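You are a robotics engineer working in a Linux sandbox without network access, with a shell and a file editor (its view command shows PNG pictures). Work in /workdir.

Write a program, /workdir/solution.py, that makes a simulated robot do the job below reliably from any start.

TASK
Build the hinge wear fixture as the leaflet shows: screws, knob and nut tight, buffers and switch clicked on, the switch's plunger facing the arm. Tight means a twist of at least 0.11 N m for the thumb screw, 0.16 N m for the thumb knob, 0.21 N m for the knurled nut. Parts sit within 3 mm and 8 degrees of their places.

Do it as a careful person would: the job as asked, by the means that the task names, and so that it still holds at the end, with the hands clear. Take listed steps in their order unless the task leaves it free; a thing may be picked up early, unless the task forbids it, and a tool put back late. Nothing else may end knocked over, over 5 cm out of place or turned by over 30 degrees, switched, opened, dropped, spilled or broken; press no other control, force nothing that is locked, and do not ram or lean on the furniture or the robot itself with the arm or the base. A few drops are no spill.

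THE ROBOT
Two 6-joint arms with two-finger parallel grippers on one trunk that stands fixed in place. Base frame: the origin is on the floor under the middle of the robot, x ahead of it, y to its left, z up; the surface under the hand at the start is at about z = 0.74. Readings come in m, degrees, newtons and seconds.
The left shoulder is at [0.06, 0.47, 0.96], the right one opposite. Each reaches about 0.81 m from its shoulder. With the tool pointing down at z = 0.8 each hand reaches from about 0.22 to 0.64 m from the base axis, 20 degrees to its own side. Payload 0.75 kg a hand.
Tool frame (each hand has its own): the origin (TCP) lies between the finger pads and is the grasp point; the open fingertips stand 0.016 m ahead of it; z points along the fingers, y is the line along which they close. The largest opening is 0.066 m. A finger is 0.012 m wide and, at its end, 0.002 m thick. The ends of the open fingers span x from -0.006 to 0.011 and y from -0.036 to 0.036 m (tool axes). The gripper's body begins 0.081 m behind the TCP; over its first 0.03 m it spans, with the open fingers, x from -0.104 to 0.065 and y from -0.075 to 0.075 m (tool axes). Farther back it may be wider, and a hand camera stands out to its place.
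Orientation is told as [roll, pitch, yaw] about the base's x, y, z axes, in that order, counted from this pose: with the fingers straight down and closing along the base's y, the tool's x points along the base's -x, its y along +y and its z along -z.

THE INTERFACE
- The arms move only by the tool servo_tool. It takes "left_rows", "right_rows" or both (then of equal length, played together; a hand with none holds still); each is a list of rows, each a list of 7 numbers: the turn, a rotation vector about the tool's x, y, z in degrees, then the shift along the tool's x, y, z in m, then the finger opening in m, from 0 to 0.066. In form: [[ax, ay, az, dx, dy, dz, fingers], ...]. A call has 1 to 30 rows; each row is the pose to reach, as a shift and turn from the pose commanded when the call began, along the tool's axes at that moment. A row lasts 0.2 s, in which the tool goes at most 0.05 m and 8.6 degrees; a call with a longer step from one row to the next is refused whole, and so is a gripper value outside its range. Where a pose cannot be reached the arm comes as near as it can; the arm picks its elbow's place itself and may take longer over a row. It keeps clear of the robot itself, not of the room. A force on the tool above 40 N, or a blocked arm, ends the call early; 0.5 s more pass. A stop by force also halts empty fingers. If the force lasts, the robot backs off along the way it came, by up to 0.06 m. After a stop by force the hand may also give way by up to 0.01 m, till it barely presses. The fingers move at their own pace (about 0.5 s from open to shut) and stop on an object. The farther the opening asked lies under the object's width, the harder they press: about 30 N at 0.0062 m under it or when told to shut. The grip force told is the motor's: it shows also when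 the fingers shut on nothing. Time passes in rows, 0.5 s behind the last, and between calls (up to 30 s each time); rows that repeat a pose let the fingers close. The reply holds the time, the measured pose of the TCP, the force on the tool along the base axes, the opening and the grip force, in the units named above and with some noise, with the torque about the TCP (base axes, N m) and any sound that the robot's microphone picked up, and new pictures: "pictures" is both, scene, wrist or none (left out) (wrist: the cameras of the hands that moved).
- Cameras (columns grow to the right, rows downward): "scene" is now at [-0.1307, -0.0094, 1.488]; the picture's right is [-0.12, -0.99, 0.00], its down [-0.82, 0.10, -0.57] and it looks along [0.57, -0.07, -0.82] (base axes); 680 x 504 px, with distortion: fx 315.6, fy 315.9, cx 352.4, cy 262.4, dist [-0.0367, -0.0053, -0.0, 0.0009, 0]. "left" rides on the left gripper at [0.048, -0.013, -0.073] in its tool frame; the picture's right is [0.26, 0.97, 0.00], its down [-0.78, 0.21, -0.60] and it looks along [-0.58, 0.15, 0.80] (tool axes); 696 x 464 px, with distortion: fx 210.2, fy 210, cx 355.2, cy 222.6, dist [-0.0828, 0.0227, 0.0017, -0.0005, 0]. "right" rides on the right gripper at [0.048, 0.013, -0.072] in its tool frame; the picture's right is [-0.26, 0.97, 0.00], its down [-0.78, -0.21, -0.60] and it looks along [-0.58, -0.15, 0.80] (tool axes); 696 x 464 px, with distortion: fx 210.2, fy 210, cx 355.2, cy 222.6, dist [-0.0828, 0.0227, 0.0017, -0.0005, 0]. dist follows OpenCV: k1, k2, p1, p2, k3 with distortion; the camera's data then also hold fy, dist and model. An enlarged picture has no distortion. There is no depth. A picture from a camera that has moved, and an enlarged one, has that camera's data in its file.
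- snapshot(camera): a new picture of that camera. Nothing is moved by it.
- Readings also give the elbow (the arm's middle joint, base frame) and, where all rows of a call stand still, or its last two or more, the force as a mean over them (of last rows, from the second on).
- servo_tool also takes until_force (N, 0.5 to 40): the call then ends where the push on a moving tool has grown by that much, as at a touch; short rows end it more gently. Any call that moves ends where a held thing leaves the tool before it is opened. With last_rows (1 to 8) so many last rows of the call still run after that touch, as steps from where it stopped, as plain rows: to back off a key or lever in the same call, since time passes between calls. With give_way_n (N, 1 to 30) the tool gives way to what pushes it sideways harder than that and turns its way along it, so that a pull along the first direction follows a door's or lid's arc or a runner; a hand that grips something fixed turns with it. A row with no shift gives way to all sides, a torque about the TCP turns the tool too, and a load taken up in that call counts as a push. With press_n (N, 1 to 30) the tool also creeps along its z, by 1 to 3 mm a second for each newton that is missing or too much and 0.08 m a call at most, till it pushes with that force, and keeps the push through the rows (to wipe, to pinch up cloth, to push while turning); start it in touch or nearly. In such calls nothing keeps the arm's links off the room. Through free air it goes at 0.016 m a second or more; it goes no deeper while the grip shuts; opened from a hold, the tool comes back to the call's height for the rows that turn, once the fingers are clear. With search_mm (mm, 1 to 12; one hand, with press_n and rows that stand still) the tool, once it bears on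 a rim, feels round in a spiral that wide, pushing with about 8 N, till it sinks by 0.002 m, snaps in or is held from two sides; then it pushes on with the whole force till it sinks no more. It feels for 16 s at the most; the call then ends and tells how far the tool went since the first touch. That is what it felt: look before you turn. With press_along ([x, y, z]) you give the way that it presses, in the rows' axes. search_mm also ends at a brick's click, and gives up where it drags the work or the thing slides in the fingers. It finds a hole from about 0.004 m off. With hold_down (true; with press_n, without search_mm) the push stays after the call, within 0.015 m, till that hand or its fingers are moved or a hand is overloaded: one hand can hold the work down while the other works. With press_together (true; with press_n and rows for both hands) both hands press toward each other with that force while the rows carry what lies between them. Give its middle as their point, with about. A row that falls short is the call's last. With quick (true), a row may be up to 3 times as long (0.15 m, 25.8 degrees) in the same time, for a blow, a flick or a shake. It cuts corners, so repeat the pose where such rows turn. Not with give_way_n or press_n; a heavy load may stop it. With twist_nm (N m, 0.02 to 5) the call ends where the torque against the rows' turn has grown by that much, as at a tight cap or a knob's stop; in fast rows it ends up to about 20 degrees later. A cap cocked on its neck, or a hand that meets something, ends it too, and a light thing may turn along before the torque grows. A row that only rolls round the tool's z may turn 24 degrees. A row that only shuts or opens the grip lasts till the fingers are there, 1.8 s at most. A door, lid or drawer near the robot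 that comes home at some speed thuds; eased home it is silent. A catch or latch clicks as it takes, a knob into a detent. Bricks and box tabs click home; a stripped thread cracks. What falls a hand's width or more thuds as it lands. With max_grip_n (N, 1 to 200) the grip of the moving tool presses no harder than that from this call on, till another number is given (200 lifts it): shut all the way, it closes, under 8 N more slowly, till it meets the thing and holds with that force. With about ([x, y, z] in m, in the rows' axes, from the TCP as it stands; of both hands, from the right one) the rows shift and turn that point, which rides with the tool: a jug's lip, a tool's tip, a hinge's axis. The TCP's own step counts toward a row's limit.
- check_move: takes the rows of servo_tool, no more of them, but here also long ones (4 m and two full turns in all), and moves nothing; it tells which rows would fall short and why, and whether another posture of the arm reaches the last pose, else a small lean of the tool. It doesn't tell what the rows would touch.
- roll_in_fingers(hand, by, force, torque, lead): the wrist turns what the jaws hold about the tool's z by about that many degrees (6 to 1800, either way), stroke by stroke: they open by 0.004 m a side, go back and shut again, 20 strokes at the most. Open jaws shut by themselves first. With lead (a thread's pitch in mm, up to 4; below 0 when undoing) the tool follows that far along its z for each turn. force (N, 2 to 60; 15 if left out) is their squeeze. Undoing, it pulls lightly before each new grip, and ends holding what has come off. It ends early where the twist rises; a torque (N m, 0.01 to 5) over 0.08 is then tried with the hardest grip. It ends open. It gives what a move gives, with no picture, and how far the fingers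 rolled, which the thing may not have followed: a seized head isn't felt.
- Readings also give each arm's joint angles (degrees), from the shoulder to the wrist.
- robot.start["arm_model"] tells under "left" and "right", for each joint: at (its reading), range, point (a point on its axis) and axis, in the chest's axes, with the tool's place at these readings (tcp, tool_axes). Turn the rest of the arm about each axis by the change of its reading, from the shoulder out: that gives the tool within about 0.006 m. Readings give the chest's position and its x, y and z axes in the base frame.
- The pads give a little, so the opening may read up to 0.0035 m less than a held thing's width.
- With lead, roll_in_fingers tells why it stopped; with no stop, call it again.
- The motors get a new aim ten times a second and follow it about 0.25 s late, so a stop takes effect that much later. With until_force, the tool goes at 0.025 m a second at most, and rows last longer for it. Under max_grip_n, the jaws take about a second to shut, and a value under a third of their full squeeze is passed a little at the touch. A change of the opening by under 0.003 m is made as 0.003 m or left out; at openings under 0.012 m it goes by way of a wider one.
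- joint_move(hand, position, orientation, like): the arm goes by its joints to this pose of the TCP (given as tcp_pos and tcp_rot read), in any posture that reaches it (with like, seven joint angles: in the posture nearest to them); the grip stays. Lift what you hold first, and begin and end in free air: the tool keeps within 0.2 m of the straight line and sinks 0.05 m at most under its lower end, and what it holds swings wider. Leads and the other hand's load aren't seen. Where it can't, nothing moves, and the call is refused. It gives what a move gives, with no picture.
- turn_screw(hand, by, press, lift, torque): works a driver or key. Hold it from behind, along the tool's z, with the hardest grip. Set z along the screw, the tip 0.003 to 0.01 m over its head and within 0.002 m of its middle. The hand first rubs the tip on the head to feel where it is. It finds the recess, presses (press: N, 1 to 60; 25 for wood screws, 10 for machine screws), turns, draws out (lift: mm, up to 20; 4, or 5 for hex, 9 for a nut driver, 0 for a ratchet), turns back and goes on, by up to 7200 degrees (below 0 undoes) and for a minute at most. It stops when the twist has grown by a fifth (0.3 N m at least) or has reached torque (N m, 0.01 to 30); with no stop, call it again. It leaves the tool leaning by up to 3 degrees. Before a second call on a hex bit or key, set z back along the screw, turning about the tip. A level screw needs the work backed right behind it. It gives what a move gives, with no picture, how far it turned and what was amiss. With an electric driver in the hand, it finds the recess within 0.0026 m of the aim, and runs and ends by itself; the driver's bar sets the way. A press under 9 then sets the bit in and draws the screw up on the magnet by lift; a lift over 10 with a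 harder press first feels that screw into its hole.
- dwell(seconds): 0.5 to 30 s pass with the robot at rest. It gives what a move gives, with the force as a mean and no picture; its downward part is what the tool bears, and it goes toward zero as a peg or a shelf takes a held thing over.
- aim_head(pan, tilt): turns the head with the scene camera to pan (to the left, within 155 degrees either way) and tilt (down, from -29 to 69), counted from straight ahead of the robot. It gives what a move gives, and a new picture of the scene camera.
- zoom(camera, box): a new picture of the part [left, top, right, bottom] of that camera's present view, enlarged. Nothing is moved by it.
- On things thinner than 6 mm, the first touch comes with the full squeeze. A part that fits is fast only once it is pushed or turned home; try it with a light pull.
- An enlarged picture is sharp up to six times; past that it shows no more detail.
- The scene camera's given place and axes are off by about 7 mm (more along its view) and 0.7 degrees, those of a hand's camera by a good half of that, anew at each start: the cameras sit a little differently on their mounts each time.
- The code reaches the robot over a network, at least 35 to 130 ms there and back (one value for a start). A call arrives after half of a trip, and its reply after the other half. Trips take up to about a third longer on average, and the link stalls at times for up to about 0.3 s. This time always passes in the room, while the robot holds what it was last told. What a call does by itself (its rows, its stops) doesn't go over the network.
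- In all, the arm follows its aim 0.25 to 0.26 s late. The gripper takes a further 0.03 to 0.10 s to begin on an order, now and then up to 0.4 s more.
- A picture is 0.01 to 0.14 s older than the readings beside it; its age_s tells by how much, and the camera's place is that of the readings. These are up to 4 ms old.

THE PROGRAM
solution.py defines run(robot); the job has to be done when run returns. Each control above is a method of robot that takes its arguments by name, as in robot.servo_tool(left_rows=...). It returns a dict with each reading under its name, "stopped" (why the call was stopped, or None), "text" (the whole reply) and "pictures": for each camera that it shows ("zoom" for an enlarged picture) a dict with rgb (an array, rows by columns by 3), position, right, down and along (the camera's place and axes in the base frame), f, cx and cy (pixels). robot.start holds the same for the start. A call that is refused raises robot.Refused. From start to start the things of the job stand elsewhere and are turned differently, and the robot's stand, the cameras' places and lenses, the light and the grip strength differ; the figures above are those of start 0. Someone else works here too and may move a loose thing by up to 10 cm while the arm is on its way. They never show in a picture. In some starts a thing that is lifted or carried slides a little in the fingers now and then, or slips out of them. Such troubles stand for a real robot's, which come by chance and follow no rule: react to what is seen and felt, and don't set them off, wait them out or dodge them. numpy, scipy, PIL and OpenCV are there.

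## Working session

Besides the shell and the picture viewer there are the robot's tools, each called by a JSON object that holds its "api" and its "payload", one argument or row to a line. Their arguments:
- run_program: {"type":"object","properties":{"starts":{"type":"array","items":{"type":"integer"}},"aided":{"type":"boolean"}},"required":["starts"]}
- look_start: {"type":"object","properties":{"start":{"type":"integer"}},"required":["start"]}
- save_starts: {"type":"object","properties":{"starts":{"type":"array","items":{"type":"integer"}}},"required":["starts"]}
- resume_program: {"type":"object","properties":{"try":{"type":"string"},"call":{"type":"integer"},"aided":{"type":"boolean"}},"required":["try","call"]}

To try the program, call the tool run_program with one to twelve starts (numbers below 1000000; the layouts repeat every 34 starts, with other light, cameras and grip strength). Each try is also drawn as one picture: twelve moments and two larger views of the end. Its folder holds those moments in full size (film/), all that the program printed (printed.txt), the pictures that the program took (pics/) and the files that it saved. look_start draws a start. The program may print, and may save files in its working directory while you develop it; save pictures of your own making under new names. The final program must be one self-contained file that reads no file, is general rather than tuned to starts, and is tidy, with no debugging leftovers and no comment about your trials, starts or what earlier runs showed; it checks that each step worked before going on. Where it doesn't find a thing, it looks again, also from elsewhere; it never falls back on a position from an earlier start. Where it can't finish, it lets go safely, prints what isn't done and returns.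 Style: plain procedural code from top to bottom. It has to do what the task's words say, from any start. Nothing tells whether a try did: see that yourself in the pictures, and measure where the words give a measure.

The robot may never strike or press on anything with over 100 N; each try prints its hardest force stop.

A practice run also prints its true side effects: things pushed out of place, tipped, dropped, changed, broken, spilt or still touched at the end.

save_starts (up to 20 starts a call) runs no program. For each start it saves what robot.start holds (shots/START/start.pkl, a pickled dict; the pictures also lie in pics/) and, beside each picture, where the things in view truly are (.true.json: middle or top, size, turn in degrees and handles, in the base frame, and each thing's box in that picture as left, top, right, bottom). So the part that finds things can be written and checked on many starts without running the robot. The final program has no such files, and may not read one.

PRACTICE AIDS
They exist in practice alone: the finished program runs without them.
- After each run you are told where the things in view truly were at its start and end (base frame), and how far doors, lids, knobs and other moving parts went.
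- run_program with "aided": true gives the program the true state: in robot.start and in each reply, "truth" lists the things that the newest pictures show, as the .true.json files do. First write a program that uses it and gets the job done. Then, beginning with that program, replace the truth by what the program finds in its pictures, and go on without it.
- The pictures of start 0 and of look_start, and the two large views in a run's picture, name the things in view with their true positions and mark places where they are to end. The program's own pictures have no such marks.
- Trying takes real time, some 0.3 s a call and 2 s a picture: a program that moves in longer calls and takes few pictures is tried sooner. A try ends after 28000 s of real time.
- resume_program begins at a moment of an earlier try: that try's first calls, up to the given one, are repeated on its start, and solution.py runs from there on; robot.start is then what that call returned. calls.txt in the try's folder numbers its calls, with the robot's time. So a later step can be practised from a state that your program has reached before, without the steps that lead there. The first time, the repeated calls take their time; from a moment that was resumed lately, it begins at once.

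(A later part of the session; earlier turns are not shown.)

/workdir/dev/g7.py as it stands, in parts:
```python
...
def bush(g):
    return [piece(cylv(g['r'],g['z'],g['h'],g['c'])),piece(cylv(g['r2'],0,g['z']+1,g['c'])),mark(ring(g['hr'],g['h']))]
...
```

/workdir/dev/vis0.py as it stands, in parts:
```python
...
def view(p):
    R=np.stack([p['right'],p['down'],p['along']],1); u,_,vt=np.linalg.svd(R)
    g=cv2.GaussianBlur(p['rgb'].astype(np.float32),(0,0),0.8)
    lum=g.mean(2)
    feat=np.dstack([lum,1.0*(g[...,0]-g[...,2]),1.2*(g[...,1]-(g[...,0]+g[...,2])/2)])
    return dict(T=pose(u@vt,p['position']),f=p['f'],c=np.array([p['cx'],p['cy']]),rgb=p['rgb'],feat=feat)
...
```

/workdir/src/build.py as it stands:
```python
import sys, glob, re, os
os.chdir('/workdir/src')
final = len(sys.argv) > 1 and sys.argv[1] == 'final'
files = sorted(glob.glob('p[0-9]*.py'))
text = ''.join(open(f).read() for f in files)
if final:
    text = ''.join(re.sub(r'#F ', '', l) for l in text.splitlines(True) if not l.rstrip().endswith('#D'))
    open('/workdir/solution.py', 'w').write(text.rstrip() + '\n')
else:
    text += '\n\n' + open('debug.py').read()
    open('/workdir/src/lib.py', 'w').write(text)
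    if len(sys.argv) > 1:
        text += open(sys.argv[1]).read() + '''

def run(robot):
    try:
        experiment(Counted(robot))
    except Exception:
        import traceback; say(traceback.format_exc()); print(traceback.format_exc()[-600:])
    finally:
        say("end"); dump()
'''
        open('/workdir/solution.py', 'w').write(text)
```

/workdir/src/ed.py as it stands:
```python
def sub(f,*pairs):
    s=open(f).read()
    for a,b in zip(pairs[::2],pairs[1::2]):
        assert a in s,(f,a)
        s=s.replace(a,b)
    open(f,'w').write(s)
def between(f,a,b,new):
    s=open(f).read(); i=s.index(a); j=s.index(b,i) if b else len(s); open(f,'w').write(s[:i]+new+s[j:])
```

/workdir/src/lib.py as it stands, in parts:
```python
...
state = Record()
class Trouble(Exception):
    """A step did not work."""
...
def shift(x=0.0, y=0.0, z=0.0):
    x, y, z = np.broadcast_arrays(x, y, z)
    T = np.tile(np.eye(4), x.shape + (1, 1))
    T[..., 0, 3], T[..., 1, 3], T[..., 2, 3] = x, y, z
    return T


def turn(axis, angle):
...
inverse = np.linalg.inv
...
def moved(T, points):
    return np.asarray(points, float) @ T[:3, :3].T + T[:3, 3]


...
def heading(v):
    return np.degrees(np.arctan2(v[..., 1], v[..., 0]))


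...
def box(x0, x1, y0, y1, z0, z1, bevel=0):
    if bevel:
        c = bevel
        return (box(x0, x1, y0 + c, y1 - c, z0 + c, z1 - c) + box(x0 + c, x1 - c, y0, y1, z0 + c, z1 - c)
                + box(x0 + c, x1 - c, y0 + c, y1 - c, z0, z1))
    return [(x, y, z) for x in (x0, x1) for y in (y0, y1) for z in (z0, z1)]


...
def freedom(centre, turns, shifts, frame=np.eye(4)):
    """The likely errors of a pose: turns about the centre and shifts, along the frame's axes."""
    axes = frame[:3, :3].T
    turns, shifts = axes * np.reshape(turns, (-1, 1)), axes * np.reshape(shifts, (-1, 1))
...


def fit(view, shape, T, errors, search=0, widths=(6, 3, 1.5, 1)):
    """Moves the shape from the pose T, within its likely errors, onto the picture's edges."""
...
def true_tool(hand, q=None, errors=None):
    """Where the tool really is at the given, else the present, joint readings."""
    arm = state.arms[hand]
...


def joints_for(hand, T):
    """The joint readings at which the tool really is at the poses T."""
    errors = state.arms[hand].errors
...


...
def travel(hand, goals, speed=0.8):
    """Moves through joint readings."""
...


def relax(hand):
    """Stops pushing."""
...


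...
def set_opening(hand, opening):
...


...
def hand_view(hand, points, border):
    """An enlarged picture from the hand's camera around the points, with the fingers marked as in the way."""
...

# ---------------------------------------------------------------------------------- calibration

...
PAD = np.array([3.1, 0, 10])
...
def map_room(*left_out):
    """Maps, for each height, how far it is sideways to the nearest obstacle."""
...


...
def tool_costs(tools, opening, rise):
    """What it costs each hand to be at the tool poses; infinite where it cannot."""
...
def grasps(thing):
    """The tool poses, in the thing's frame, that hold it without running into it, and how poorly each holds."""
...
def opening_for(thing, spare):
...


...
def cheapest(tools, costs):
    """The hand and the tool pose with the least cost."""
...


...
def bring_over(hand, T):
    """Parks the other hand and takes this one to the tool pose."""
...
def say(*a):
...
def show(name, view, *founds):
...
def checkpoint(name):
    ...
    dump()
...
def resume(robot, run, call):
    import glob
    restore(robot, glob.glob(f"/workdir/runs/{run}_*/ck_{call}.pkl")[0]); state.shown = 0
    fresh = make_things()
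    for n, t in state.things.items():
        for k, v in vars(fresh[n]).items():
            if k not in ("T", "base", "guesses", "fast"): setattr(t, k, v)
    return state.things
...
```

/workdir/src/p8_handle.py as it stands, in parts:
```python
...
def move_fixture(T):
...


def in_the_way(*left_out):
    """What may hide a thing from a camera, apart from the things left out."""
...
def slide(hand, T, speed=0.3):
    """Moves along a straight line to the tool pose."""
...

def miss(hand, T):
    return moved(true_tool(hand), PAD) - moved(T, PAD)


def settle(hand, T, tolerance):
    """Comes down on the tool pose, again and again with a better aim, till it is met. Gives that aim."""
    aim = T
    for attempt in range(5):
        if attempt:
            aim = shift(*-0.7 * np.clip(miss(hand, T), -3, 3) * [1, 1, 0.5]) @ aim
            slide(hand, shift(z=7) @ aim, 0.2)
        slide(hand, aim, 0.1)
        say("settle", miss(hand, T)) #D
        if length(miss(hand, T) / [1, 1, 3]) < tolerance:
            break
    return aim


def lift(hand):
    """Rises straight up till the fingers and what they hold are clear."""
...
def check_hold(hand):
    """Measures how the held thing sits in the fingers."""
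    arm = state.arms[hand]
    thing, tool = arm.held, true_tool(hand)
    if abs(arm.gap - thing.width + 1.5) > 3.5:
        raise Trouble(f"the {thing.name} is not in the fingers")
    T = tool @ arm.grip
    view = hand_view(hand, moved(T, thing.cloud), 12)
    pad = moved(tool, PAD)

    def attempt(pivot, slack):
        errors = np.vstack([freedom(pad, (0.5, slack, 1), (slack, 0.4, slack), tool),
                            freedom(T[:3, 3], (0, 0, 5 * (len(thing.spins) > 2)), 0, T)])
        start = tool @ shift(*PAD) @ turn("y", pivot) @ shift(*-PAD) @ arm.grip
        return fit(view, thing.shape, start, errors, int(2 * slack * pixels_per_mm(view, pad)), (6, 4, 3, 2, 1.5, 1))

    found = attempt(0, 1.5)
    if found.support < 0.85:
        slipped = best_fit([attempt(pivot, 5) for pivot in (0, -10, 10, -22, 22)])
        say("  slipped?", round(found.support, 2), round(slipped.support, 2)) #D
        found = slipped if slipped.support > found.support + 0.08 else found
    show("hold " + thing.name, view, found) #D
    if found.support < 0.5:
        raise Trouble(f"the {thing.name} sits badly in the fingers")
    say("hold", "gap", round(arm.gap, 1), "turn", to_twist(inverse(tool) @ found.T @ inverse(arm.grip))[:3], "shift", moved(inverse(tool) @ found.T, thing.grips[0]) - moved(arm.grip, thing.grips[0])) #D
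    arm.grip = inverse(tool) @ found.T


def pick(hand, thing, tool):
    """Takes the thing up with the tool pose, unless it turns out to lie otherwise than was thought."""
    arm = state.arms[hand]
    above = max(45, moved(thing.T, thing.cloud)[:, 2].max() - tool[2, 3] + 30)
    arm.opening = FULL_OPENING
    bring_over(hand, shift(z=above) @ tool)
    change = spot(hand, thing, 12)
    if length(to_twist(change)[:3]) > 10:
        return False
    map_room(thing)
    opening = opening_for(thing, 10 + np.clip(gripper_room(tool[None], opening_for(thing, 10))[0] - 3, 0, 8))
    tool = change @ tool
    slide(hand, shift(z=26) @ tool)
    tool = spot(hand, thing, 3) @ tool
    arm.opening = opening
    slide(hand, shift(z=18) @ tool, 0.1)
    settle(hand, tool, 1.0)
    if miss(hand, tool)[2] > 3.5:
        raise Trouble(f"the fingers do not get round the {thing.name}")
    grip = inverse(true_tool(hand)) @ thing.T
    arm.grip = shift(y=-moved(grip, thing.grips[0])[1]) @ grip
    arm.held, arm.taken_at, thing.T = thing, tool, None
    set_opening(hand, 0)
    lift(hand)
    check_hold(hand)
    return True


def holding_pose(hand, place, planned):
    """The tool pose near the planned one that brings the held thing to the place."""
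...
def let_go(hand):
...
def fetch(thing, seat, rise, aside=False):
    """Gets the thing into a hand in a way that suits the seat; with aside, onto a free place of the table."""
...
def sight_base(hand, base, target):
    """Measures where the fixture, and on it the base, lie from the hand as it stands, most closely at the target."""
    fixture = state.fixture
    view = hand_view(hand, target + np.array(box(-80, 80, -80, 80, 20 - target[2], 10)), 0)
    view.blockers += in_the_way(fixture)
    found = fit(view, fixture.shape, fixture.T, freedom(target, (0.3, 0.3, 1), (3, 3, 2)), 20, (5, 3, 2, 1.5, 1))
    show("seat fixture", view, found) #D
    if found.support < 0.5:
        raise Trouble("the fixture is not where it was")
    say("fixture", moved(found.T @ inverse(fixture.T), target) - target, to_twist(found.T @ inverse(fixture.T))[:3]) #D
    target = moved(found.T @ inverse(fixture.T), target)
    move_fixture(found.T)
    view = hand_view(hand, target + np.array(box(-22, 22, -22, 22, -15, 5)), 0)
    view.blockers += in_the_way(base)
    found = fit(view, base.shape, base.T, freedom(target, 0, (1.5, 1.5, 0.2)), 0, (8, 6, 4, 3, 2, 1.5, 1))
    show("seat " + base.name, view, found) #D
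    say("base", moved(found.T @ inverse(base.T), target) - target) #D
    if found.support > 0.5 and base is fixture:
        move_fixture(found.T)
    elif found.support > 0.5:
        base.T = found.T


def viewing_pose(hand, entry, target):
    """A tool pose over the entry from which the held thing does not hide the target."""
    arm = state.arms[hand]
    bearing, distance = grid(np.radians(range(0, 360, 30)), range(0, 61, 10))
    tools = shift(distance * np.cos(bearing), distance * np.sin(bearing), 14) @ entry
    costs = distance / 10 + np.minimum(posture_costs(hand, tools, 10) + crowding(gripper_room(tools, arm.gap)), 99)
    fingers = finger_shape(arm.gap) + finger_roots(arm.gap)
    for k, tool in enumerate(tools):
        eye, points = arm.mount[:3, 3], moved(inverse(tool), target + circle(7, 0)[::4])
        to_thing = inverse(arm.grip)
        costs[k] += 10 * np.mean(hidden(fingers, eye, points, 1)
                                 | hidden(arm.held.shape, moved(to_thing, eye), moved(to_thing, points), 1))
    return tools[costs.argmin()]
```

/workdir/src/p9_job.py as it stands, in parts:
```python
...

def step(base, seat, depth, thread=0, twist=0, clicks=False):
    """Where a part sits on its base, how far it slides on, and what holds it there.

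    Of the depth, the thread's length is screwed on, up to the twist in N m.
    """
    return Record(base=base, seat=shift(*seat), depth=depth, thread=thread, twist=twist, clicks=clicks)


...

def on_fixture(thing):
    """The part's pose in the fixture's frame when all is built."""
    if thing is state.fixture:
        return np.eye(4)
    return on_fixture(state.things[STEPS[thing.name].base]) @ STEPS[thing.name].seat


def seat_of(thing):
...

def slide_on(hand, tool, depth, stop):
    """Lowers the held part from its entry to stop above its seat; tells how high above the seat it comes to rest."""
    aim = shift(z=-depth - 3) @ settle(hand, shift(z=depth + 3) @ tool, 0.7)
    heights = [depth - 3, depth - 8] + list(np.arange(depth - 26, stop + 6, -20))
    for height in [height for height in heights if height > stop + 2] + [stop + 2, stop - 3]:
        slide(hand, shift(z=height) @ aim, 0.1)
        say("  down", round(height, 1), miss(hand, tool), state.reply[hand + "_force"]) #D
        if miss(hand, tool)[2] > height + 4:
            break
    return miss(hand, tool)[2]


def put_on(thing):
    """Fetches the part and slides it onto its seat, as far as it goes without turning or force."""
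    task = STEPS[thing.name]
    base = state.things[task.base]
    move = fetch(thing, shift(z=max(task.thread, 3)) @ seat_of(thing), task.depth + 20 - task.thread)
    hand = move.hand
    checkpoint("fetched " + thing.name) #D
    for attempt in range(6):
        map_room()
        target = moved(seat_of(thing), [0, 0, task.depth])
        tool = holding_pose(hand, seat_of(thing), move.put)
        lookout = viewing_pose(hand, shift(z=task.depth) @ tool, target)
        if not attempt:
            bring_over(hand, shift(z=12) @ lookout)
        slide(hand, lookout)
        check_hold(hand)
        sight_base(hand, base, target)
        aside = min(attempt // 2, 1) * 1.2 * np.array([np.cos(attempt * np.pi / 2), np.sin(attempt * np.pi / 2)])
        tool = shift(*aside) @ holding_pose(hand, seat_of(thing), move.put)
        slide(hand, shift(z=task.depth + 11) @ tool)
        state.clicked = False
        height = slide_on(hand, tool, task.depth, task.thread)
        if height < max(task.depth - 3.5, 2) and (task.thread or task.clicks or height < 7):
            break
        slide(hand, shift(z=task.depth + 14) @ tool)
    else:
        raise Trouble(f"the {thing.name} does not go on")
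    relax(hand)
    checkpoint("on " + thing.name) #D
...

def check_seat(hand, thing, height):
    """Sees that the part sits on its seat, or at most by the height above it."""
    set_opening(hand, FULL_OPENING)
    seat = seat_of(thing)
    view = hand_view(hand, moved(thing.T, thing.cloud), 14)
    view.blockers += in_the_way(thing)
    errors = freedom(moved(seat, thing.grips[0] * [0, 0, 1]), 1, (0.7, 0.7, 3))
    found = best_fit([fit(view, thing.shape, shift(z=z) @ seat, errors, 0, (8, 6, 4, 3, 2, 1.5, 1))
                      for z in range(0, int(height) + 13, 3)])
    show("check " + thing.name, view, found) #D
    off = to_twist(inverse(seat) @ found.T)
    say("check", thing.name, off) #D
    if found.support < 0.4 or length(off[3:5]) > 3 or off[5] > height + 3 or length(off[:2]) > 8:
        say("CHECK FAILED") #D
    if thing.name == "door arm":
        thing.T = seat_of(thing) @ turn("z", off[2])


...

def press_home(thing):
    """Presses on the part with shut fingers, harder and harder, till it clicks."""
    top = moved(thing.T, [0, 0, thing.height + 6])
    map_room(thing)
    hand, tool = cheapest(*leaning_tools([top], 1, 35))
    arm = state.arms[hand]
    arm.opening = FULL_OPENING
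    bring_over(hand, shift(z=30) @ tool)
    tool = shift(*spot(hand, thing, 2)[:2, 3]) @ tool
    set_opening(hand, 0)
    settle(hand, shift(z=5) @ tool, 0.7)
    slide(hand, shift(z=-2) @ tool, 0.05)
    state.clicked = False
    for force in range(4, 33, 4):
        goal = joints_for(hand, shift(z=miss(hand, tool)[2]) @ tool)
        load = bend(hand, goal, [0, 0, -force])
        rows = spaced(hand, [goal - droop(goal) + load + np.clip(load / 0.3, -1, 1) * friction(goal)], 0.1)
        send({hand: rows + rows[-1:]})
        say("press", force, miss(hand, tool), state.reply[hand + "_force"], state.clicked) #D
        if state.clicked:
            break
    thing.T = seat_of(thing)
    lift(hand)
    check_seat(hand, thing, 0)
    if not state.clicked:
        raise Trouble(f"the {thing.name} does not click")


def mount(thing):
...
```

{"api": "resume_program", "payload": {
  "try": "026_start0",
  "call": 229
}}

```text
start 0: the program ran to its end; ended at 1215 s after 487 calls; force stops 0; side effects: hw bush is still touched; picture: runs/028_start0/film.png
truly, at the start (base frame, m): hinge fixture middle [0.505, 0.0, 0.775], turned -90.0 degrees; pin bracket middle [0.723, 0.274, 0.782], turned 116.0 degrees; thrust washer middle [0.37, 0.395, 0.758], turned -90.0 degrees; thrust bearing middle [0.426, 0.203, 0.755], turned -131.0 degrees; door arm middle [0.347, 0.059, 0.772], turned -68.0 degrees; flanged bush middle [0.31, 0.323, 0.749], turned -44.0 degrees; spacer sleeve middle [0.36, 0.469, 0.75], turned 175.0 degrees; top washer middle [0.37, 0.335, 0.758], turned -90.0 degrees; black load disc middle [0.499, -0.228, 0.746], turned -46.0 degrees; silver load disc middle [0.471, -0.461, 0.746], turned -124.0 degrees; gold load disc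 middle [0.32, -0.371, 0.746], turned 136.0 degrees; thumb screw middle [0.498, 0.379, 0.749], turned 20.0 degrees; thumb screw middle [0.301, 0.249, 0.749], turned -125.0 degrees; thumb knob middle [0.316, 0.196, 0.748], turned 75.0 degrees; knurled nut middle [0.319, -0.123, 0.748], turned -90.0 degrees; count switch middle [0.444, -0.362, 0.753], turned 4.0 degrees
truly, at the end (base frame, m): hinge fixture middle [0.467, 0.001, 0.775], turned -92.0 degrees; pin bracket middle [0.471, 0.097, 0.822], turned -92.0 degrees; thrust bearing middle [0.47, 0.075, 0.796], turned -121.0 degrees; door arm middle [0.466, -0.012, 0.836], turned -92.0 degrees; flanged bush middle [0.469, 0.077, 0.891], turned -144.0 degrees; spacer sleeve middle [0.36, 0.469, 0.75], turned 175.0 degrees; top washer middle [0.37, 0.335, 0.758], turned -90.0 degrees; black load disc middle [0.499, -0.228, 0.746], turned -46.0 degrees; silver load disc middle [0.471, -0.461, 0.746], turned -124.0 degrees; gold load disc middle [0.32, -0.371, 0.746], turned 136.0 degrees; thumb screw middle [0.492, 0.123, 0.787], turned -7.0 degrees; thumb screw middle [0.452, 0.125, 0.787], turned -171.0 degrees; thumb knob middle [0.316, 0.196, 0.748], turned 75.0 degrees; knurled nut middle [0.319, -0.123, 0.748], turned -90.0 degrees; count switch middle [0.444, -0.362, 0.753], turned 4.0 degrees; stop buffer middle [0.334, -0.172, 0.751], turned -90.0 degrees
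Traceback (most recent call last):
  File "solution.py", line 1874, in run
    experiment(Counted(robot))
    ~~~~~~~~~~^^^^^^^^^^^^^^^^
  File "solution.py", line 1869, in experiment
    mount(state.things[name]); checkpoint("mounted " + name)
    ~~~~~^^^^^^^^^^^^^^^^^^^^
  File "solution.py", line 1742, in mount
    put_on(thing)
    ~~~~~~^^^^^^^
  File "solution.py", line 1620, in put_on
    raise Trouble(f"the {thing.name} does not go on")
<run_path>.Trouble: the bush does not go on
```

```bash
cd /workdir; cat > lg.py <<'E'
import sys,glob,re
# lg.py run [from-call] [to-call]: compact log
d=glob.glob('/workdir/runs/'+sys.argv[1]+'*')[-1]; a=int(sys.argv[2]) if len(sys.argv)>2 else 0; b=int(sys.argv[3]) if len(sys.argv)>3 else 10**9
skip=sys.argv[4].split(',') if len(sys.argv)>4 else []
out=[];last=None
for l in open(d+'/say.txt'):
    m=re.match(r'\[(\d+)\|\d+s\] +(.*)',l)
    if not m:
        if l.strip() and not l.startswith('  '): out.append(l.strip()[:160])
        continue
    c=int(m[1]); t=re.sub(r' +',' ',m[2]).replace('[ ','[').replace(' ]',']'); t=re.sub(r'(-?\d+\.\d)\d+',r'\1',t) if not t.startswith(('view','stroke','snug','slipped')) else t
    if c<a or c>b or 'calibration' in t or t.startswith('TEXT stopped') or any(t.startswith(s) for s in skip): continue
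    k=t.split()[0]
    if k=='view': t=re.sub(r'view (\d+) \d+ (\w+) .*?(\S+)$',r'v\1 \2 \3',t) if 'table' not in t else t
    if k in('down',): t=t.rsplit(' [',1)[0]
    if k in('stroke',): t=' '.join(t.split()[:3])
    if k in ('route','tighten','goal') or not out or len(out[-1])>400: out.append(f'[{c}] '+t)
    else: out[-1]+=' | '+(t[len(k)+1:] if k==last and k!='view' else t)
    last=k
print('\n'.join(out))
E
python lg.py 028 0 9999 at
```

```text
[229] tighten left -150 -60 | v1 spot 0.63/192 | spot [0.0 -0.7 -1.0] [0.1 0.0 0.] at [498.6 124.7 52.1] 0.0 | settle [-0.6 -0.3 -0.5] | stroke 0 0.005 | 90 0.015 | 180 0.014 | 270 0.038 | 360 0.04 | 450 0.008 | 540 0.004 | 630 -0.02 | settle [-0.6 0.0 -0.1] | stroke 720 0.04 | 810 0.039 | 900 0.022 | settle [-0.4 -0.1 -1.0] | stroke 990 0.041 | 1080 0.006 | settle [-0.8 0.1 -2.0] | [-0.0 -0.4 -0.1]
[288] stroke 1170 0.002 | 1260 -0.004 | 1350 0.02 | 1440 -0.009 | 1530 0.021 | settle [-0.5 -0.4 -0.1] | stroke 1620 0.031 | 1710 0.003 | 1800 0.006 | 1890 -0.041 | 1980 -0.024 | 2070 0.021 | STOPPED stopped in row 7 (left hand): the torque grew by the amount asked; the commanded pose is now the measured one | stroke 2160 0.11 | snug [0. 0.15 0.2] 17.5 [0.03, 0.22, 0.21] | [0. 0.15 0.19] 17.5 [-0.08, 0.0, 0.24]
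[337] v2 check 0.51/185 | check first screw [-0.6 0.8 0.1 -0.4 -1.7 -1.0] | checkpoint mounted first screw 337
[337] route second screw left final tilt 30.0 60.0 grip [0. 0. 22.] costs [0.6 3.3 0.] | v3 spot 0.86/137 | spot [0.0 0.2 -0.3] [-0.0 0.0 0.0] at [304.7 250.5 9.6] 90.0 | v4 spot 0.85/184 | spot [0.1 -0.1 0.1] [-0.0 0.0 0.1] at [304.9 250.3 9.8] 90.0 | settle [-0.4 0.0 -0.1] | v5 hold 0.86/162 | hold gap 17.5 turn [-0.0 -0.1 0.3] shift [0.4 -0.0 -0.2] | checkpoint fetched second screw 346 | v6 hold 0.87/160
[349] hold gap 17.5 turn [0.0 -0.2 0.0] shift [-0.0 -0.0 0.0] | v7 seat 0.97/74 | fixture [-0.5 0.7 -0.1] [0.1 0.2 0.1] | v8 seat 0.71/448 | base [-3.4 -1.9 -0.2] | settle [0.8 0.0 1.0] | [0.0 -0.2 0.0] | down 9 [0.1 -0.3 10.7] | 8 [0.1 0.3 9.0] | 3 [0.6 0.3 5.2] | checkpoint on second screw 359 | v9 check 0.94/260 | check second screw [-0.0 0.0 0.1 -1.0 1.5 5.1] | checkpoint put second screw 363
[363] tighten left -15 70 | v10 spot 0.61/190 | spot [2.2 1.1 -0.4] [0.0 -0.1 -0.] at [456.9 127. 52.3] 0.0 | settle [-0.2 0.6 0.7] | stroke 0 0.02 | 85 0.025 | 170 0.01 | 255 -0.005 | 340 0.006 | 425 0.064 | 510 0.008 | 595 0.054 | settle [-1.1 0.4 -1.] | [0.1 -0.4 0.0] | stroke 680 0.02 | 765 0.037 | 850 0.022 | 935 0.025 | 1020 -0.006 | 1105 0.022 | 1190 0.023 | 1275 0.009 | 1360 0.013 | 1445 -0.009
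[431] stroke 1530 0.039 | 1615 0.051 | settle [0. 0.5 -0.4] | stroke 1700 0.031 | 1785 0.037 | 1870 0.027 | 1955 0.04 | 2040 0.001 | STOPPED stopped in row 5 (left hand): the torque grew by the amount asked; the commanded pose is now the measured one | stroke 2125 0.11 | snug [0. 0.23] 17.5 [0.12, 0.06, 0.17] | [0. 0.22] 17.5 [-0.04, 0.1, 0.29] | v11 check 0.61/187 | check second screw [0.1 0.1 -0.0 -1.3 1.9 -1.0]
[466] checkpoint mounted second screw 466
[466] route thrust washer left final tilt 0.0 0.0 grip [0. 0. 7.] costs [0. 5.8 0.] | v12 spot 0.93/215 | spot [0.3 0.9 -1.3] [-0. -0. -0.] at [373.9 397.1 16.6] 0.0 | v13 spot 0.95/290 | spot [-0.0 -0.0 0.7] [0. -0. -0.] at [373.9 397.0 17.4] 0.0 | settle [-0.7 0.3 -0.9] | v14 hold 0.93/287 | hold gap 25.0 turn [0.2 -0.5 0.1] shift [-0.2 0.0 0.0] | checkpoint fetched thrust washer 475 | v15 hold 0.96/284
[478] hold gap 25.0 turn [-0.2 -0.1 0.2] shift [0. 0.0 -0.0] | v16 seat 1.00/102 | fixture [-0.1 -0.4 -0.0] [-0.0 -0. 0.0] | v17 seat 0.97/496 | base [1.7 0.3 0.3] | settle [0.1 -0.3 -0.1] | down 77 [-0.4 0.1 77.2] | 72 [-0.4 0.1 71.6] | 54 [-0.3 0.5 53.5] | 34 [-0.4 0.4 32.8] | 14 [0. 0.2 14.0] | 2 [-0.0 0.5 1.6] | -3 [0.4 0.1 -0.8] | checkpoint on thrust washer 490 | v18 check 0.97/106 | check thrust washer [0.2 0.1 0.0 -0.5 0.1 -0.3]
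[494] checkpoint put thrust washer 494 | mounted thrust washer 494
[494] route bearing left final tilt 15.0 15.0 grip [0. 0. 9.5] costs [0.1 0.5 0.] | v19 spot 0.99/332 | spot [0.4 0.2 -0.4] [0. -0. 0.] at [430.5 205.1 14.5] 0.0 | v20 spot 0.98/307 | spot [0.0 0.0 -0.1] [-0. 0. -0.] at [430.6 205.2 14.4] 0.0 | settle [-0.4 -0.5 0.8] | v21 hold 0.99/263 | hold gap 26.4 turn [0.0 -0.5 -0.0] shift [-0.2 0.0 -0.4] | checkpoint fetched bearing 503 | v22 hold 0.93/261 | hold gap 26.4 turn [-0.0 0.0 -0.0] shift [0.0 0.0 0.]
[507] v23 seat 0.96/182 | fixture [0.2 -0.4 0.3] [0.0 0.0 0.0] | v24 seat 0.92/418 | base [-0.7 0.2 0.4] | settle [-0.6 -0.4 -0.3] | [0.7 1.0 -0.4] | [-0.1 0.5 0.4] | down 73 [0.2 1.5 70.1] | 68 [0.1 0.9 69.0] | 50 [0.9 0.3 55.9] | v25 hold 0.92/260 | hold gap 26.2 turn [-0.1 -0.3 0.0] shift [-0.0 -0.0 -0.1] | v26 seat 0.96/184 | fixture [-0.0 0.1 -0.5] [0.0 0.0 0.0] | v27 seat 0.97/419 | base [-0.1 0.0 0.2]
[524] settle [-0.2 0.7 -0.1] | [0.4 0.3 -0.8] | down 73 [0.5 0.0 73.0] | 68 [0.5 0.5 66.6] | 50 [1.0 -0.1 56.5] | v28 hold 0.92/260 | hold gap 26.2 turn [-0.0 -0.1 -0.1] shift [0. 0.0 -0.0] | v29 seat 0.93/179 | fixture [-0.1 -0.4 -0.0] [0.0 0.0 -0.0] | v30 seat 0.96/419 | base [-0.0 0.0 0.2] | settle [-1.2 0.1 -1.5] | [-0.3 -0.2 -1.1] | down 73 [-0.3 -0.6 73.7] | 68 [1.0 -1.2 73.4] | v31 hold 0.90/260
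[543] hold gap 26.2 turn [0.0 -0.2 -0.1] shift [0.0 -0.0 -0.0] | v32 seat 0.95/183 | fixture [0.2 0.3 -0.0] [0.0 -0.0 0.0] | v33 seat 0.95/422 | base [0.0 -0.0 0.1] | settle [-1.5 -0.0 -2.7] | [-0.0 -0.4 0.0] | down 73 [0.5 0.1 73.2] | 68 [1.1 -0.2 73.1] | v34 hold 0.92/260 | hold gap 26.2 turn [-0.0 -0.4 -0.1] shift [-0.0 0.0 -0.1] | v35 seat 0.99/179 | fixture [0.2 -0.1 -0.0] [-0. 0.0 0.0] | v36 seat 0.90/417
[556] base [-0.0 0.2 0.0] | settle [-1.6 -0.0 -2.2] | [0.6 -0.0 0.4] | down 73 [0.0 0.1 73.9] | 68 [0.4 0.0 68.7] | 50 [0.1 -0.2 50.8] | 30 [-0.1 -0.1 30.5] | 10 [0.1 -0.2 9.8] | 2 [0.0 0.0 2.5] | -3 [0.2 0.1 -2.1] | checkpoint on bearing 568 | v37 check 0.98/143 | check bearing [0.1 -0.1 -0.0 0.0 1.1 -1.9] | checkpoint put bearing 572 | mounted bearing 572
[572] route door arm right final tilt 15.0 15.0 grip [90. 0. 8.] costs [0.1 0.5 0.] | v38 spot 1.00/417 | spot [-0.6 -0.0 0.8] [0. 0. -0.0] at [340.4 40.2 33.3] 0.0 | v39 spot 0.98/445 | spot [0.0 -0.1 0.2] [-0. 0. 0.0] at [340.4 40.1 33.6] 0.0 | settle [0.3 -1.2 -0.2] | [0.7 1.2 0.9] | [-0.9 -1.8 -1.8] | [1.4 2.0 2.3] | [-0.4 -1.1 -0.5] | v40 hold 0.90/410 | hold gap 33.6 turn [-0.1 -0.5 0.0] shift [-0.6 -0.2 -1.0]
[590] checkpoint fetched door arm 590 | v41 hold 0.94/402 | hold gap 33.6 turn [-0.1 0.0 0.0] shift [0. 0.0 -0.0] | v42 seat 1.00/114 | fixture [0.3 0.7 0.0] [0.0 -0.0 0.] | v43 seat 1.00/42 | base [-0.5 -3.2 -0.1] | settle [-0.0 -1.9 -2.6] | [-0.0 0.5 -1.8] | [-0.0 0.4 1.8] | [-0.4 -0.5 -2.3] | [0.1 0.2 -1.8] | down 59 [-0.4 -0.1 57.6] | 54 [-0.7 -0.4 51.9] | 36 [-2.1 -0.3 32.5] | 16 [-2.1 -0.2 13.0]
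[610] down 2 [0.3 -0.5 0.7] | -3 [0.9 0.5 -0.0] | checkpoint on door arm 612 | v44 check 0.98/420 | check door arm [0.6 -0.1 -0.0 -0.5 0.9 -0.0] | checkpoint put door arm 616 | mounted door arm 616
[616] route bush left final tilt 15.0 15.0 grip [0. 0. 17.] costs [0.1 0.5 0.] | v45 spot 0.98/226 | spot [0.1 0.7 -0.7] [0. -0. -0.] at [313.8 325.4 8.5] 0.0 | v46 spot 0.92/318 | spot [0.1 0.1 -0.2] [0. 0. 0.] at [314.0 325.5 8.3] 0.0 | settle [0.2 0.3 -1.0] | slipped? 0.56 0.7 | v47 hold 0.70/291 | hold gap 22.1 turn [-0.2 -1.0 0.2] shift [-0.1 0.1 0.2] | checkpoint fetched bush 626 | slipped? 0.61 0.61
[629] v48 hold 0.61/292 | hold gap 22.1 turn [-0.0 0. 0.1] shift [0.0 -0.0 -0.1] | v49 seat 0.99/231 | fixture [-1.1 -0.6 0.6] [0.0 -0.1 -0.0] | v50 seat 0.80/155 | base [1.3 3.7 -0.0] | settle [-0.2 1.0 -1.6] | [-0.2 -0.2 0.1] | down 59.3 [0.5 0.0 59.7] | 54.3 [0.4 -1. 54.8] | 36.3 [1.2 -0.1 38.1] | 16.3 [1.0 -0.3 17.1] | 2 [1.7 -0.7 8.6] | slipped? 0.64 0.65 | v51 hold 0.64/291 | hold gap 21.6 turn [-0.0 0.7 -0.1] shift [-0.1 -0. -0.3]
[644] v52 seat 0.98/236 | fixture [-0.1 0.2 -0.1] [-0.0 -0. 0.] | v53 seat 0.81/155 | base [-0. 0.0 -0.0] | settle [0.9 0.9 0.1] | [-1.2 -0.7 -0.6] | [-1.0 -0.1 -1.5] | [1.0 -0.0 -0.2] | [0.3 0.4 1.1] | down 59.3 [-0.4 0.4 59.3] | 54.3 [0.5 -0.3 56.0] | 36.3 [1.1 -0.2 38.5] | 16.3 [1.2 -0.2 17.8] | 2 [2.0 -1.1 9.4] | slipped? 0.63 0.64 | v54 hold 0.63/286 | hold gap 21.4 turn [0.0 -0.2 -0.0] shift [-0.0 0. 0.0]
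[664] v55 seat 0.97/249 | fixture [0.6 0.5 -0.0] [0.0 -0.1 0.0] | v56 seat 0.79/156 | base [-0.1 -0.1 -0.0] | settle [0.3 0.9 -0.2] | [0.4 -0.2 -0.4] | down 59.3 [-0.0 -0.1 59.1] | 54.3 [1.3 -0.8 58.5] | slipped? 0.63 0.63 | v57 hold 0.63/286 | hold gap 21.4 turn [0.0 -0.0 -0.0] shift [-0. 0. -0.0] | v58 seat 0.98/241 | fixture [-0.6 -0.7 -0.0] [-0.0 0.0 -0.0] | v59 seat 0.82/157 | base [0.2 0.1 -0.0]
[678] settle [-0.0 1.4 -0.5] | [-0.4 -1.0 -0.2] | [-0.3 0.0 -0.8] | down 59.3 [-0.4 -0.0 59.6] | 54.3 [0.3 0.3 54.6] | 36.3 [1.4 -0.3 41.9] | slipped? 0.65 0.65 | v60 hold 0.65/286 | hold gap 21.4 turn [-0.0 -0.0 -0.0] shift [0. -0. -0.0] | v61 seat 0.98/239 | fixture [0.0 0.0 -0.5] [0.0 -0.0 -0.0] | v62 seat 0.82/155 | base [-0.0 -0.2 -0.0] | settle [-0.1 0.2 0.5] | down 59.3 [-0.3 0.3 59.5] | 54.3 [-0.4 0.0 53.7]
[695] down 36.3 [-0.2 -0.2 36.5] | 16.3 [-0.4 -0.4 16.4] | 2 [0.3 -1.0 9.8] | slipped? 0.64 0.64 | v63 hold 0.64/287 | hold gap 21.4 turn [-0.0 -0.1 -0.0] shift [-0. 0. -0.0] | v64 seat 0.99/242 | fixture [-0.2 -0.1 0.4] [-0.0 0.0 0.0] | v65 seat 0.81/155 | base [0.1 0.1 -0.0] | settle [0.5 0.5 0.2] | [-0.4 -0.4 0.9] | [-1.6 0.0 -2.8] | [0.2 -0.0 0.3] | down 59.3 [0.9 -0.8 61.4] | 54.3 [1.1 -0.8 55.5]
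[713] down 36.3 [1.2 -0.8 37.4] | 16.3 [1.2 -0.9 17.6] | 2 [2.2 -1.7 9.4] | Traceback (most recent call last):
<run_path>.Trouble: the bush does not go on | end
```

```bash
cd /workdir; python vw.py 028 3 0.72 7,8,17,24,42,43,44,48,50
```

```text
(no output)
```

View /tmp/m.png

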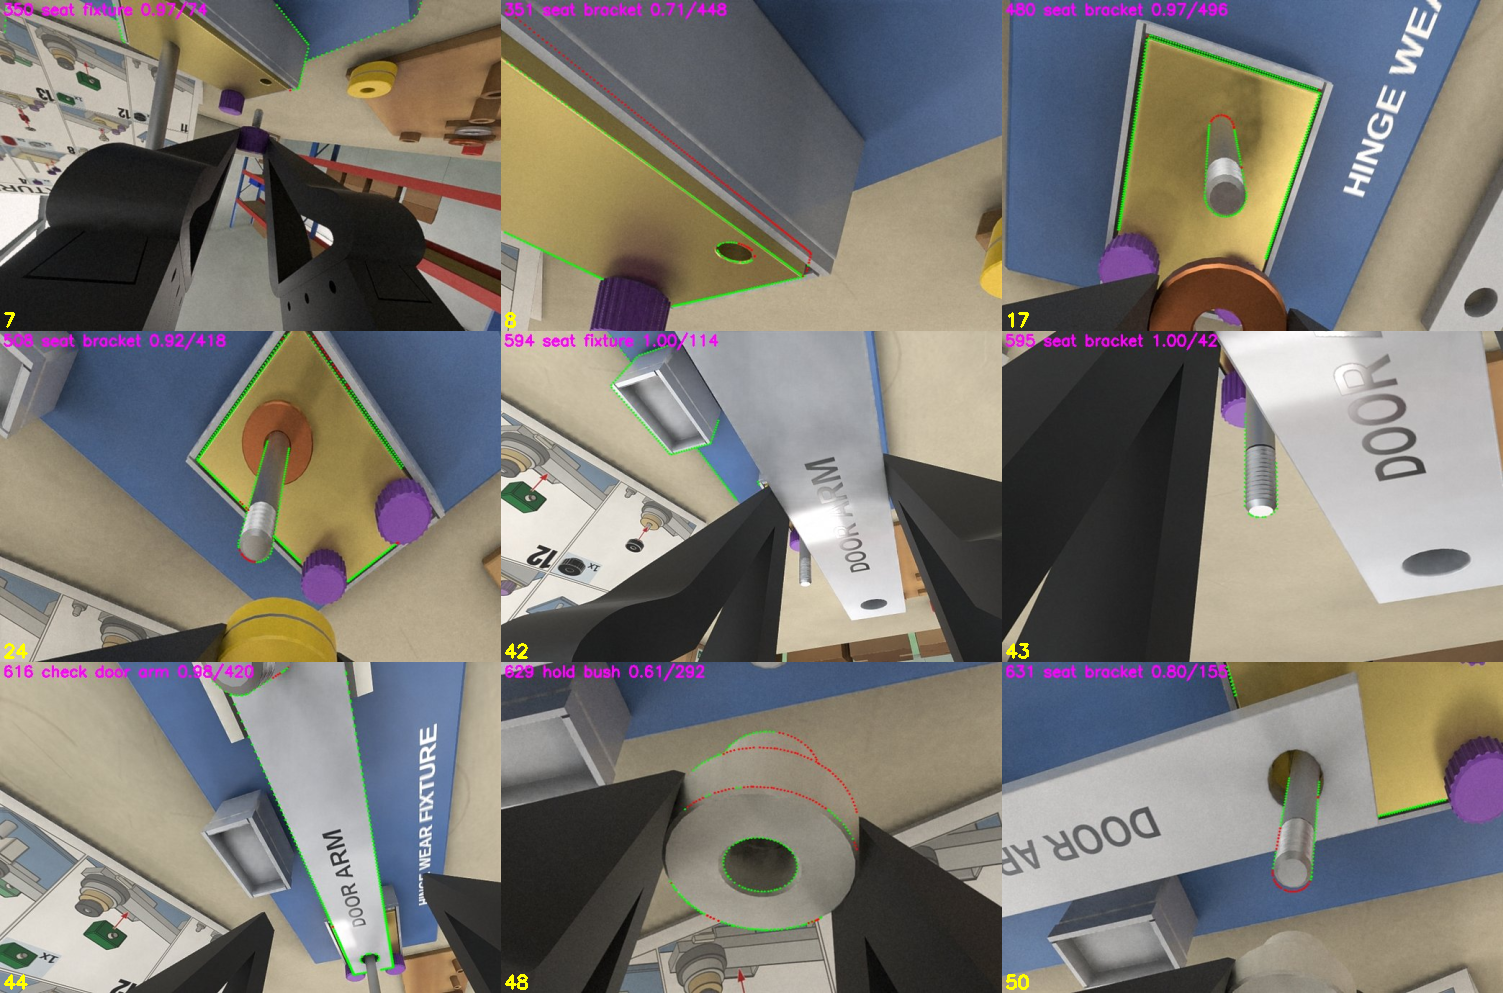

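```bash
cd /workdir/src; python - <<'E'
from ed import *
sub('p8_handle.py','''def miss(hand, T):
    return moved(true_tool(hand), PAD) - moved(T, PAD)
''','''def miss(hand, T):
    """How far the held thing's foot, else the pads' middle, is from where the tool pose would have it."""
    point = state.arms[hand].grip[:3, 3] if state.arms[hand].held else PAD
    return moved(true_tool(hand), point) - moved(T, point)
''','-0.7 * np.clip(miss(hand, T), -3, 3) * [1, 1, 0.5]','np.clip(miss(hand, T), -3, 3) * [-0.5, -0.5, -0.3]','settle(hand, tool, 1.0)','settle(hand, tool, 1.4)',
'''    if found.support < 0.5:
        raise Trouble(f"the {thing.name} sits badly''','''    if found.support < 0.4:
        raise Trouble(f"the {thing.name} sits badly''')
between('p8_handle.py','''    view = hand_view(hand, target + np.array(box(-22''','def viewing_pose','''    view = hand_view(hand, target + np.array(box(-22, 22, -22, 22, -15, 5)), 0)
    view.blockers += in_the_way(base)
    start = base.T if base is fixture else seat_of(base) @ turn("z", heading((inverse(seat_of(base)) @ base.T)[:3, 0]))
    errors = np.vstack([freedom(start[:3, 3], (0, 0, base.name == "door arm"), 0), freedom(target, 0, (0.7, 0.7, 1.2))])
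    found = fit(view, base.shape, start, errors, 0, (12, 8, 6, 4, 3, 2, 1.5, 1))
    show("seat " + base.name, view, found) #D
    say("base", moved(found.T @ inverse(start), target) - target) #D
    if found.support > 0.5 and base is fixture:
        move_fixture(found.T)
    elif found.support > 0.5:
        base.T = found.T


''')
sub('p8_handle.py','freedom(target, (0.3, 0.3, 1), (3, 3, 2)), 20','freedom(target, (0.3, 0.3, 1), (2, 2, 2)), 20')
between('p9_job.py','def slide_on(','def check_seat(','''def slide_on(hand, tool, depth, stop):
    """Lowers the held part from its entry to stop above its seat; tells how high above the seat it comes to rest.

    Where it catches, it is lifted a little and tried with another aim.
    """
    aim = shift(z=-depth - 3) @ settle(hand, shift(z=depth + 3) @ tool, 0.7)
    height, catches = depth + 3, 0
    while True:
        height = max(height - 8, stop - 4)
        slide(hand, shift(z=height) @ aim, 0.1)
        off = miss(hand, tool)
        say("  down", round(height, 1), off, state.reply[hand + "_force"]) #D
        if off[2] < stop + 2.5 and height < stop:
            return off[2]
        if off[2] > height + 4:
            catches += 1
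            if catches > 6:
                return off[2]
            search = 0.25 * (catches - 1) * np.array([np.cos(2.4 * catches), np.sin(2.4 * catches)])
            aim, height = shift(*search - 0.6 * np.clip(off[:2], -2, 2)) @ aim, off[2] + 3
            slide(hand, shift(z=height + 1) @ aim, 0.15)


def put_on(thing):
    """Fetches the part and slides it onto its seat, as far as it goes without turning or force."""
    task = STEPS[thing.name]
    base = state.things[task.base]
    move = fetch(thing, shift(z=max(task.stop, 3)) @ seat_of(thing), task.depth + 20 - task.stop)
    hand = move.hand
    checkpoint("fetched " + thing.name) #D
    for attempt in range(4):
        map_room()
        target = moved(seat_of(thing), [0, 0, task.depth])
        tool = holding_pose(hand, seat_of(thing), move.put)
        lookout = viewing_pose(hand, shift(z=task.depth) @ tool, target)
        if not attempt:
            bring_over(hand, shift(z=12) @ lookout)
        slide(hand, lookout)
        check_hold(hand)
        sight_base(hand, base, target)
        tool = holding_pose(hand, seat_of(thing), move.put)
        slide(hand, shift(z=task.depth + 11) @ tool)
        state.clicked = False
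        height = slide_on(hand, tool, task.depth, task.stop)
        if height < task.stop + (13 if thing.name == "bush" else 2.5):
            break
        slide(hand, shift(z=task.depth + 14) @ tool)
    else:
        raise Trouble(f"the {thing.name} does not go on")
    relax(hand)
    checkpoint("on " + thing.name) #D
    let_go(hand)
    thing.base, thing.T = base, shift(z=height * (height > 2.5)) @ seat_of(thing)
    thing.fast = state.clicked
    check_seat(hand, thing, height * (height > 2.5))


def ease_in(bush):
    """Stirs the door arm round the pin till the bush drops into its hole."""
    door_arm = state.things["door arm"]
    map_room(door_arm)
    tools = door_arm.T @ grasps(door_arm)[0]
    hand, tool = cheapest(tools, tool_costs(tools, opening_for(door_arm, 12), 60))
    state.arms[hand].opening = opening_for(door_arm, 16)
    bring_over(hand, shift(z=60) @ tool)
    slide(hand, shift(z=15) @ tool)
    settle(hand, tool, 1.4)
    relax(hand)
    set_opening(hand, 0)
    tool, angles = true_tool(hand), np.arange(1, 49) * np.pi / 6
    radii = np.minimum(angles / 4, 2 * (angles[-1] - angles))
    travel(hand, joints_for(hand, shift(radii * np.cos(angles), radii * np.sin(angles), 1) @ tool))
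    relax(hand)
    set_opening(hand, opening_for(door_arm, 12))
    lift(hand)
    bush.T = seat_of(bush)
    check_seat(hand, bush, 0)


''')
between('p9_job.py','def step(','def on_fixture','''def step(base, seat, depth, stop=0, twist=0, clicks=False):
    """Where a part sits on its base, and how far it slides on.

    At the stop above its seat, a thread takes it, to be tightened to the twist in N m, or a catch that clicks.
    """
    return Record(base=base, seat=shift(*seat), depth=depth, stop=stop, twist=twist, clicks=clicks)


STEPS = {"bracket": step("fixture", (-75, 0, 39.8), 3),
         "first screw": step("bracket", (-48, 20, -7), 12, 5.5, 0.11),
         "second screw": step("bracket", (-48, -20, -7), 12, 5.5, 0.11),
         "thrust washer": step("bracket", (0, 0, 5), 80),
         "bearing": step("bracket", (0, 0, 9), 76),
         "door arm": step("bracket", (0, 0, 23), 62),
         "bush": step("bracket", (0, 0, 22.7), 62.3),
         "sleeve": step("bracket", (0, 0, 41), 44),
         "top washer": step("bracket", (0, 0, 61), 24),
         "knob": step("bracket", (0, 0, 65), 20, 15, 0.16),
         "black disc": step("door arm", (160, 0, 10), 55),
         "silver disc": step("door arm", (160, 0, 22), 43),
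         "gold disc": step("door arm", (160, 0, 34), 31),
         "nut": step("door arm", (160, 0, 46), 19, 14, 0.21),
         "switch": step("fixture", (20, 52, 48.6), 6.3, 2, clicks=True),
         "first buffer": step("fixture", (128.1, 50, 55.2), 11.8, 5, clicks=True),
         "second buffer": step("fixture", (128.1, -50, 55.2), 11.8, 5, clicks=True)}


''')
sub('p9_job.py','task.thread','task.stop','''        press_home(thing)
''','''        press_home(thing)
    elif thing.name == "bush" and (inverse(seat_of(thing)) @ thing.T)[2, 3] > 1:
        ease_in(thing)
''')
E
cat > x10.py <<'E'
def experiment(robot):
    th = resume(robot, "028", 616)
    th["bracket"].T = seat_of(th["bracket"]); th["door arm"].T = seat_of(th["door arm"])
    for name in list(STEPS)[6:]:
        mount(state.things[name]); checkpoint("mounted " + name)
E
python build.py x10.py
```

```text
(no output)
```

{"api": "resume_program", "payload": {
  "try": "028_start0",
  "call": 616
}}

```text
start 0: the program ran to its end; ended at 1508 s after 239 calls; force stops 0; side effects: none; picture: runs/029_start0/film.png
truly, at the start (base frame, m): hinge fixture middle [0.505, 0.0, 0.775], turned -90.0 degrees; pin bracket middle [0.723, 0.274, 0.782], turned 116.0 degrees; thrust washer middle [0.37, 0.395, 0.758], turned -90.0 degrees; thrust bearing middle [0.426, 0.203, 0.755], turned -131.0 degrees; door arm middle [0.347, 0.059, 0.772], turned -68.0 degrees; flanged bush middle [0.31, 0.323, 0.749], turned -44.0 degrees; spacer sleeve middle [0.36, 0.469, 0.75], turned 175.0 degrees; top washer middle [0.37, 0.335, 0.758], turned -90.0 degrees; black load disc middle [0.499, -0.228, 0.746], turned -46.0 degrees; silver load disc middle [0.471, -0.461, 0.746], turned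 -124.0 degrees; gold load disc middle [0.32, -0.371, 0.746], turned 136.0 degrees; thumb screw middle [0.498, 0.379, 0.749], turned 20.0 degrees; thumb screw middle [0.301, 0.249, 0.749], turned -125.0 degrees; thumb knob middle [0.316, 0.196, 0.748], turned 75.0 degrees; knurled nut middle [0.319, -0.123, 0.748], turned -90.0 degrees; count switch middle [0.444, -0.362, 0.753], turned 4.0 degrees
truly, at the end (base frame, m): hinge fixture middle [0.471, 0.001, 0.775], turned -93.0 degrees; pin bracket middle [0.477, 0.097, 0.822], turned -94.0 degrees; thrust bearing middle [0.476, 0.075, 0.796], turned -122.0 degrees; door arm middle [0.47, -0.011, 0.836], turned -93.0 degrees; flanged bush middle [0.475, 0.075, 0.814], turned -161.0 degrees; spacer sleeve middle [0.476, 0.075, 0.833], turned 6.0 degrees; black load disc middle [0.499, -0.228, 0.746], turned -46.0 degrees; silver load disc middle [0.471, -0.461, 0.746], turned -124.0 degrees; gold load disc middle [0.32, -0.371, 0.746], turned 136.0 degrees; thumb screw middle [0.498, 0.123, 0.787], turned -8.0 degrees; thumb screw middle [0.459, 0.125, 0.787], turned -172.0 degrees; thumb knob middle [0.475, 0.075, 0.856], turned 65.0 degrees; knurled nut middle [0.319, -0.123, 0.748], turned -90.0 degrees; count switch middle [0.444, -0.362, 0.753], turned 4.0 degrees; stop buffer middle [0.334, -0.172, 0.751], turned -90.0 degrees; stop buffer middle [0.361, -0.231, 0.751], turned -76.0 degrees
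 "solution.py", line 1781, in mount
    tighten(thing)
    ~~~~~~~^^^^^^^
  File "solution.py", line 1735, in tighten
    felt.append(snug())
                ~~~~^^
  File "solution.py", line 1726, in snug
    twists.append(roll(8))
                  ~~~~^^^
  File "solution.py", line 1718, in roll
    reply = send({hand: rows + rows[-1:]}, **options)
  File "solution.py", line 502, in send
    raise Trouble(f"the arm was stopped: {reply['stopped']}")
<run_path>.Trouble: the arm was stopped: stopped in row 2 (left hand): the held thing left the tool; the commanded pose is now the measured one
```

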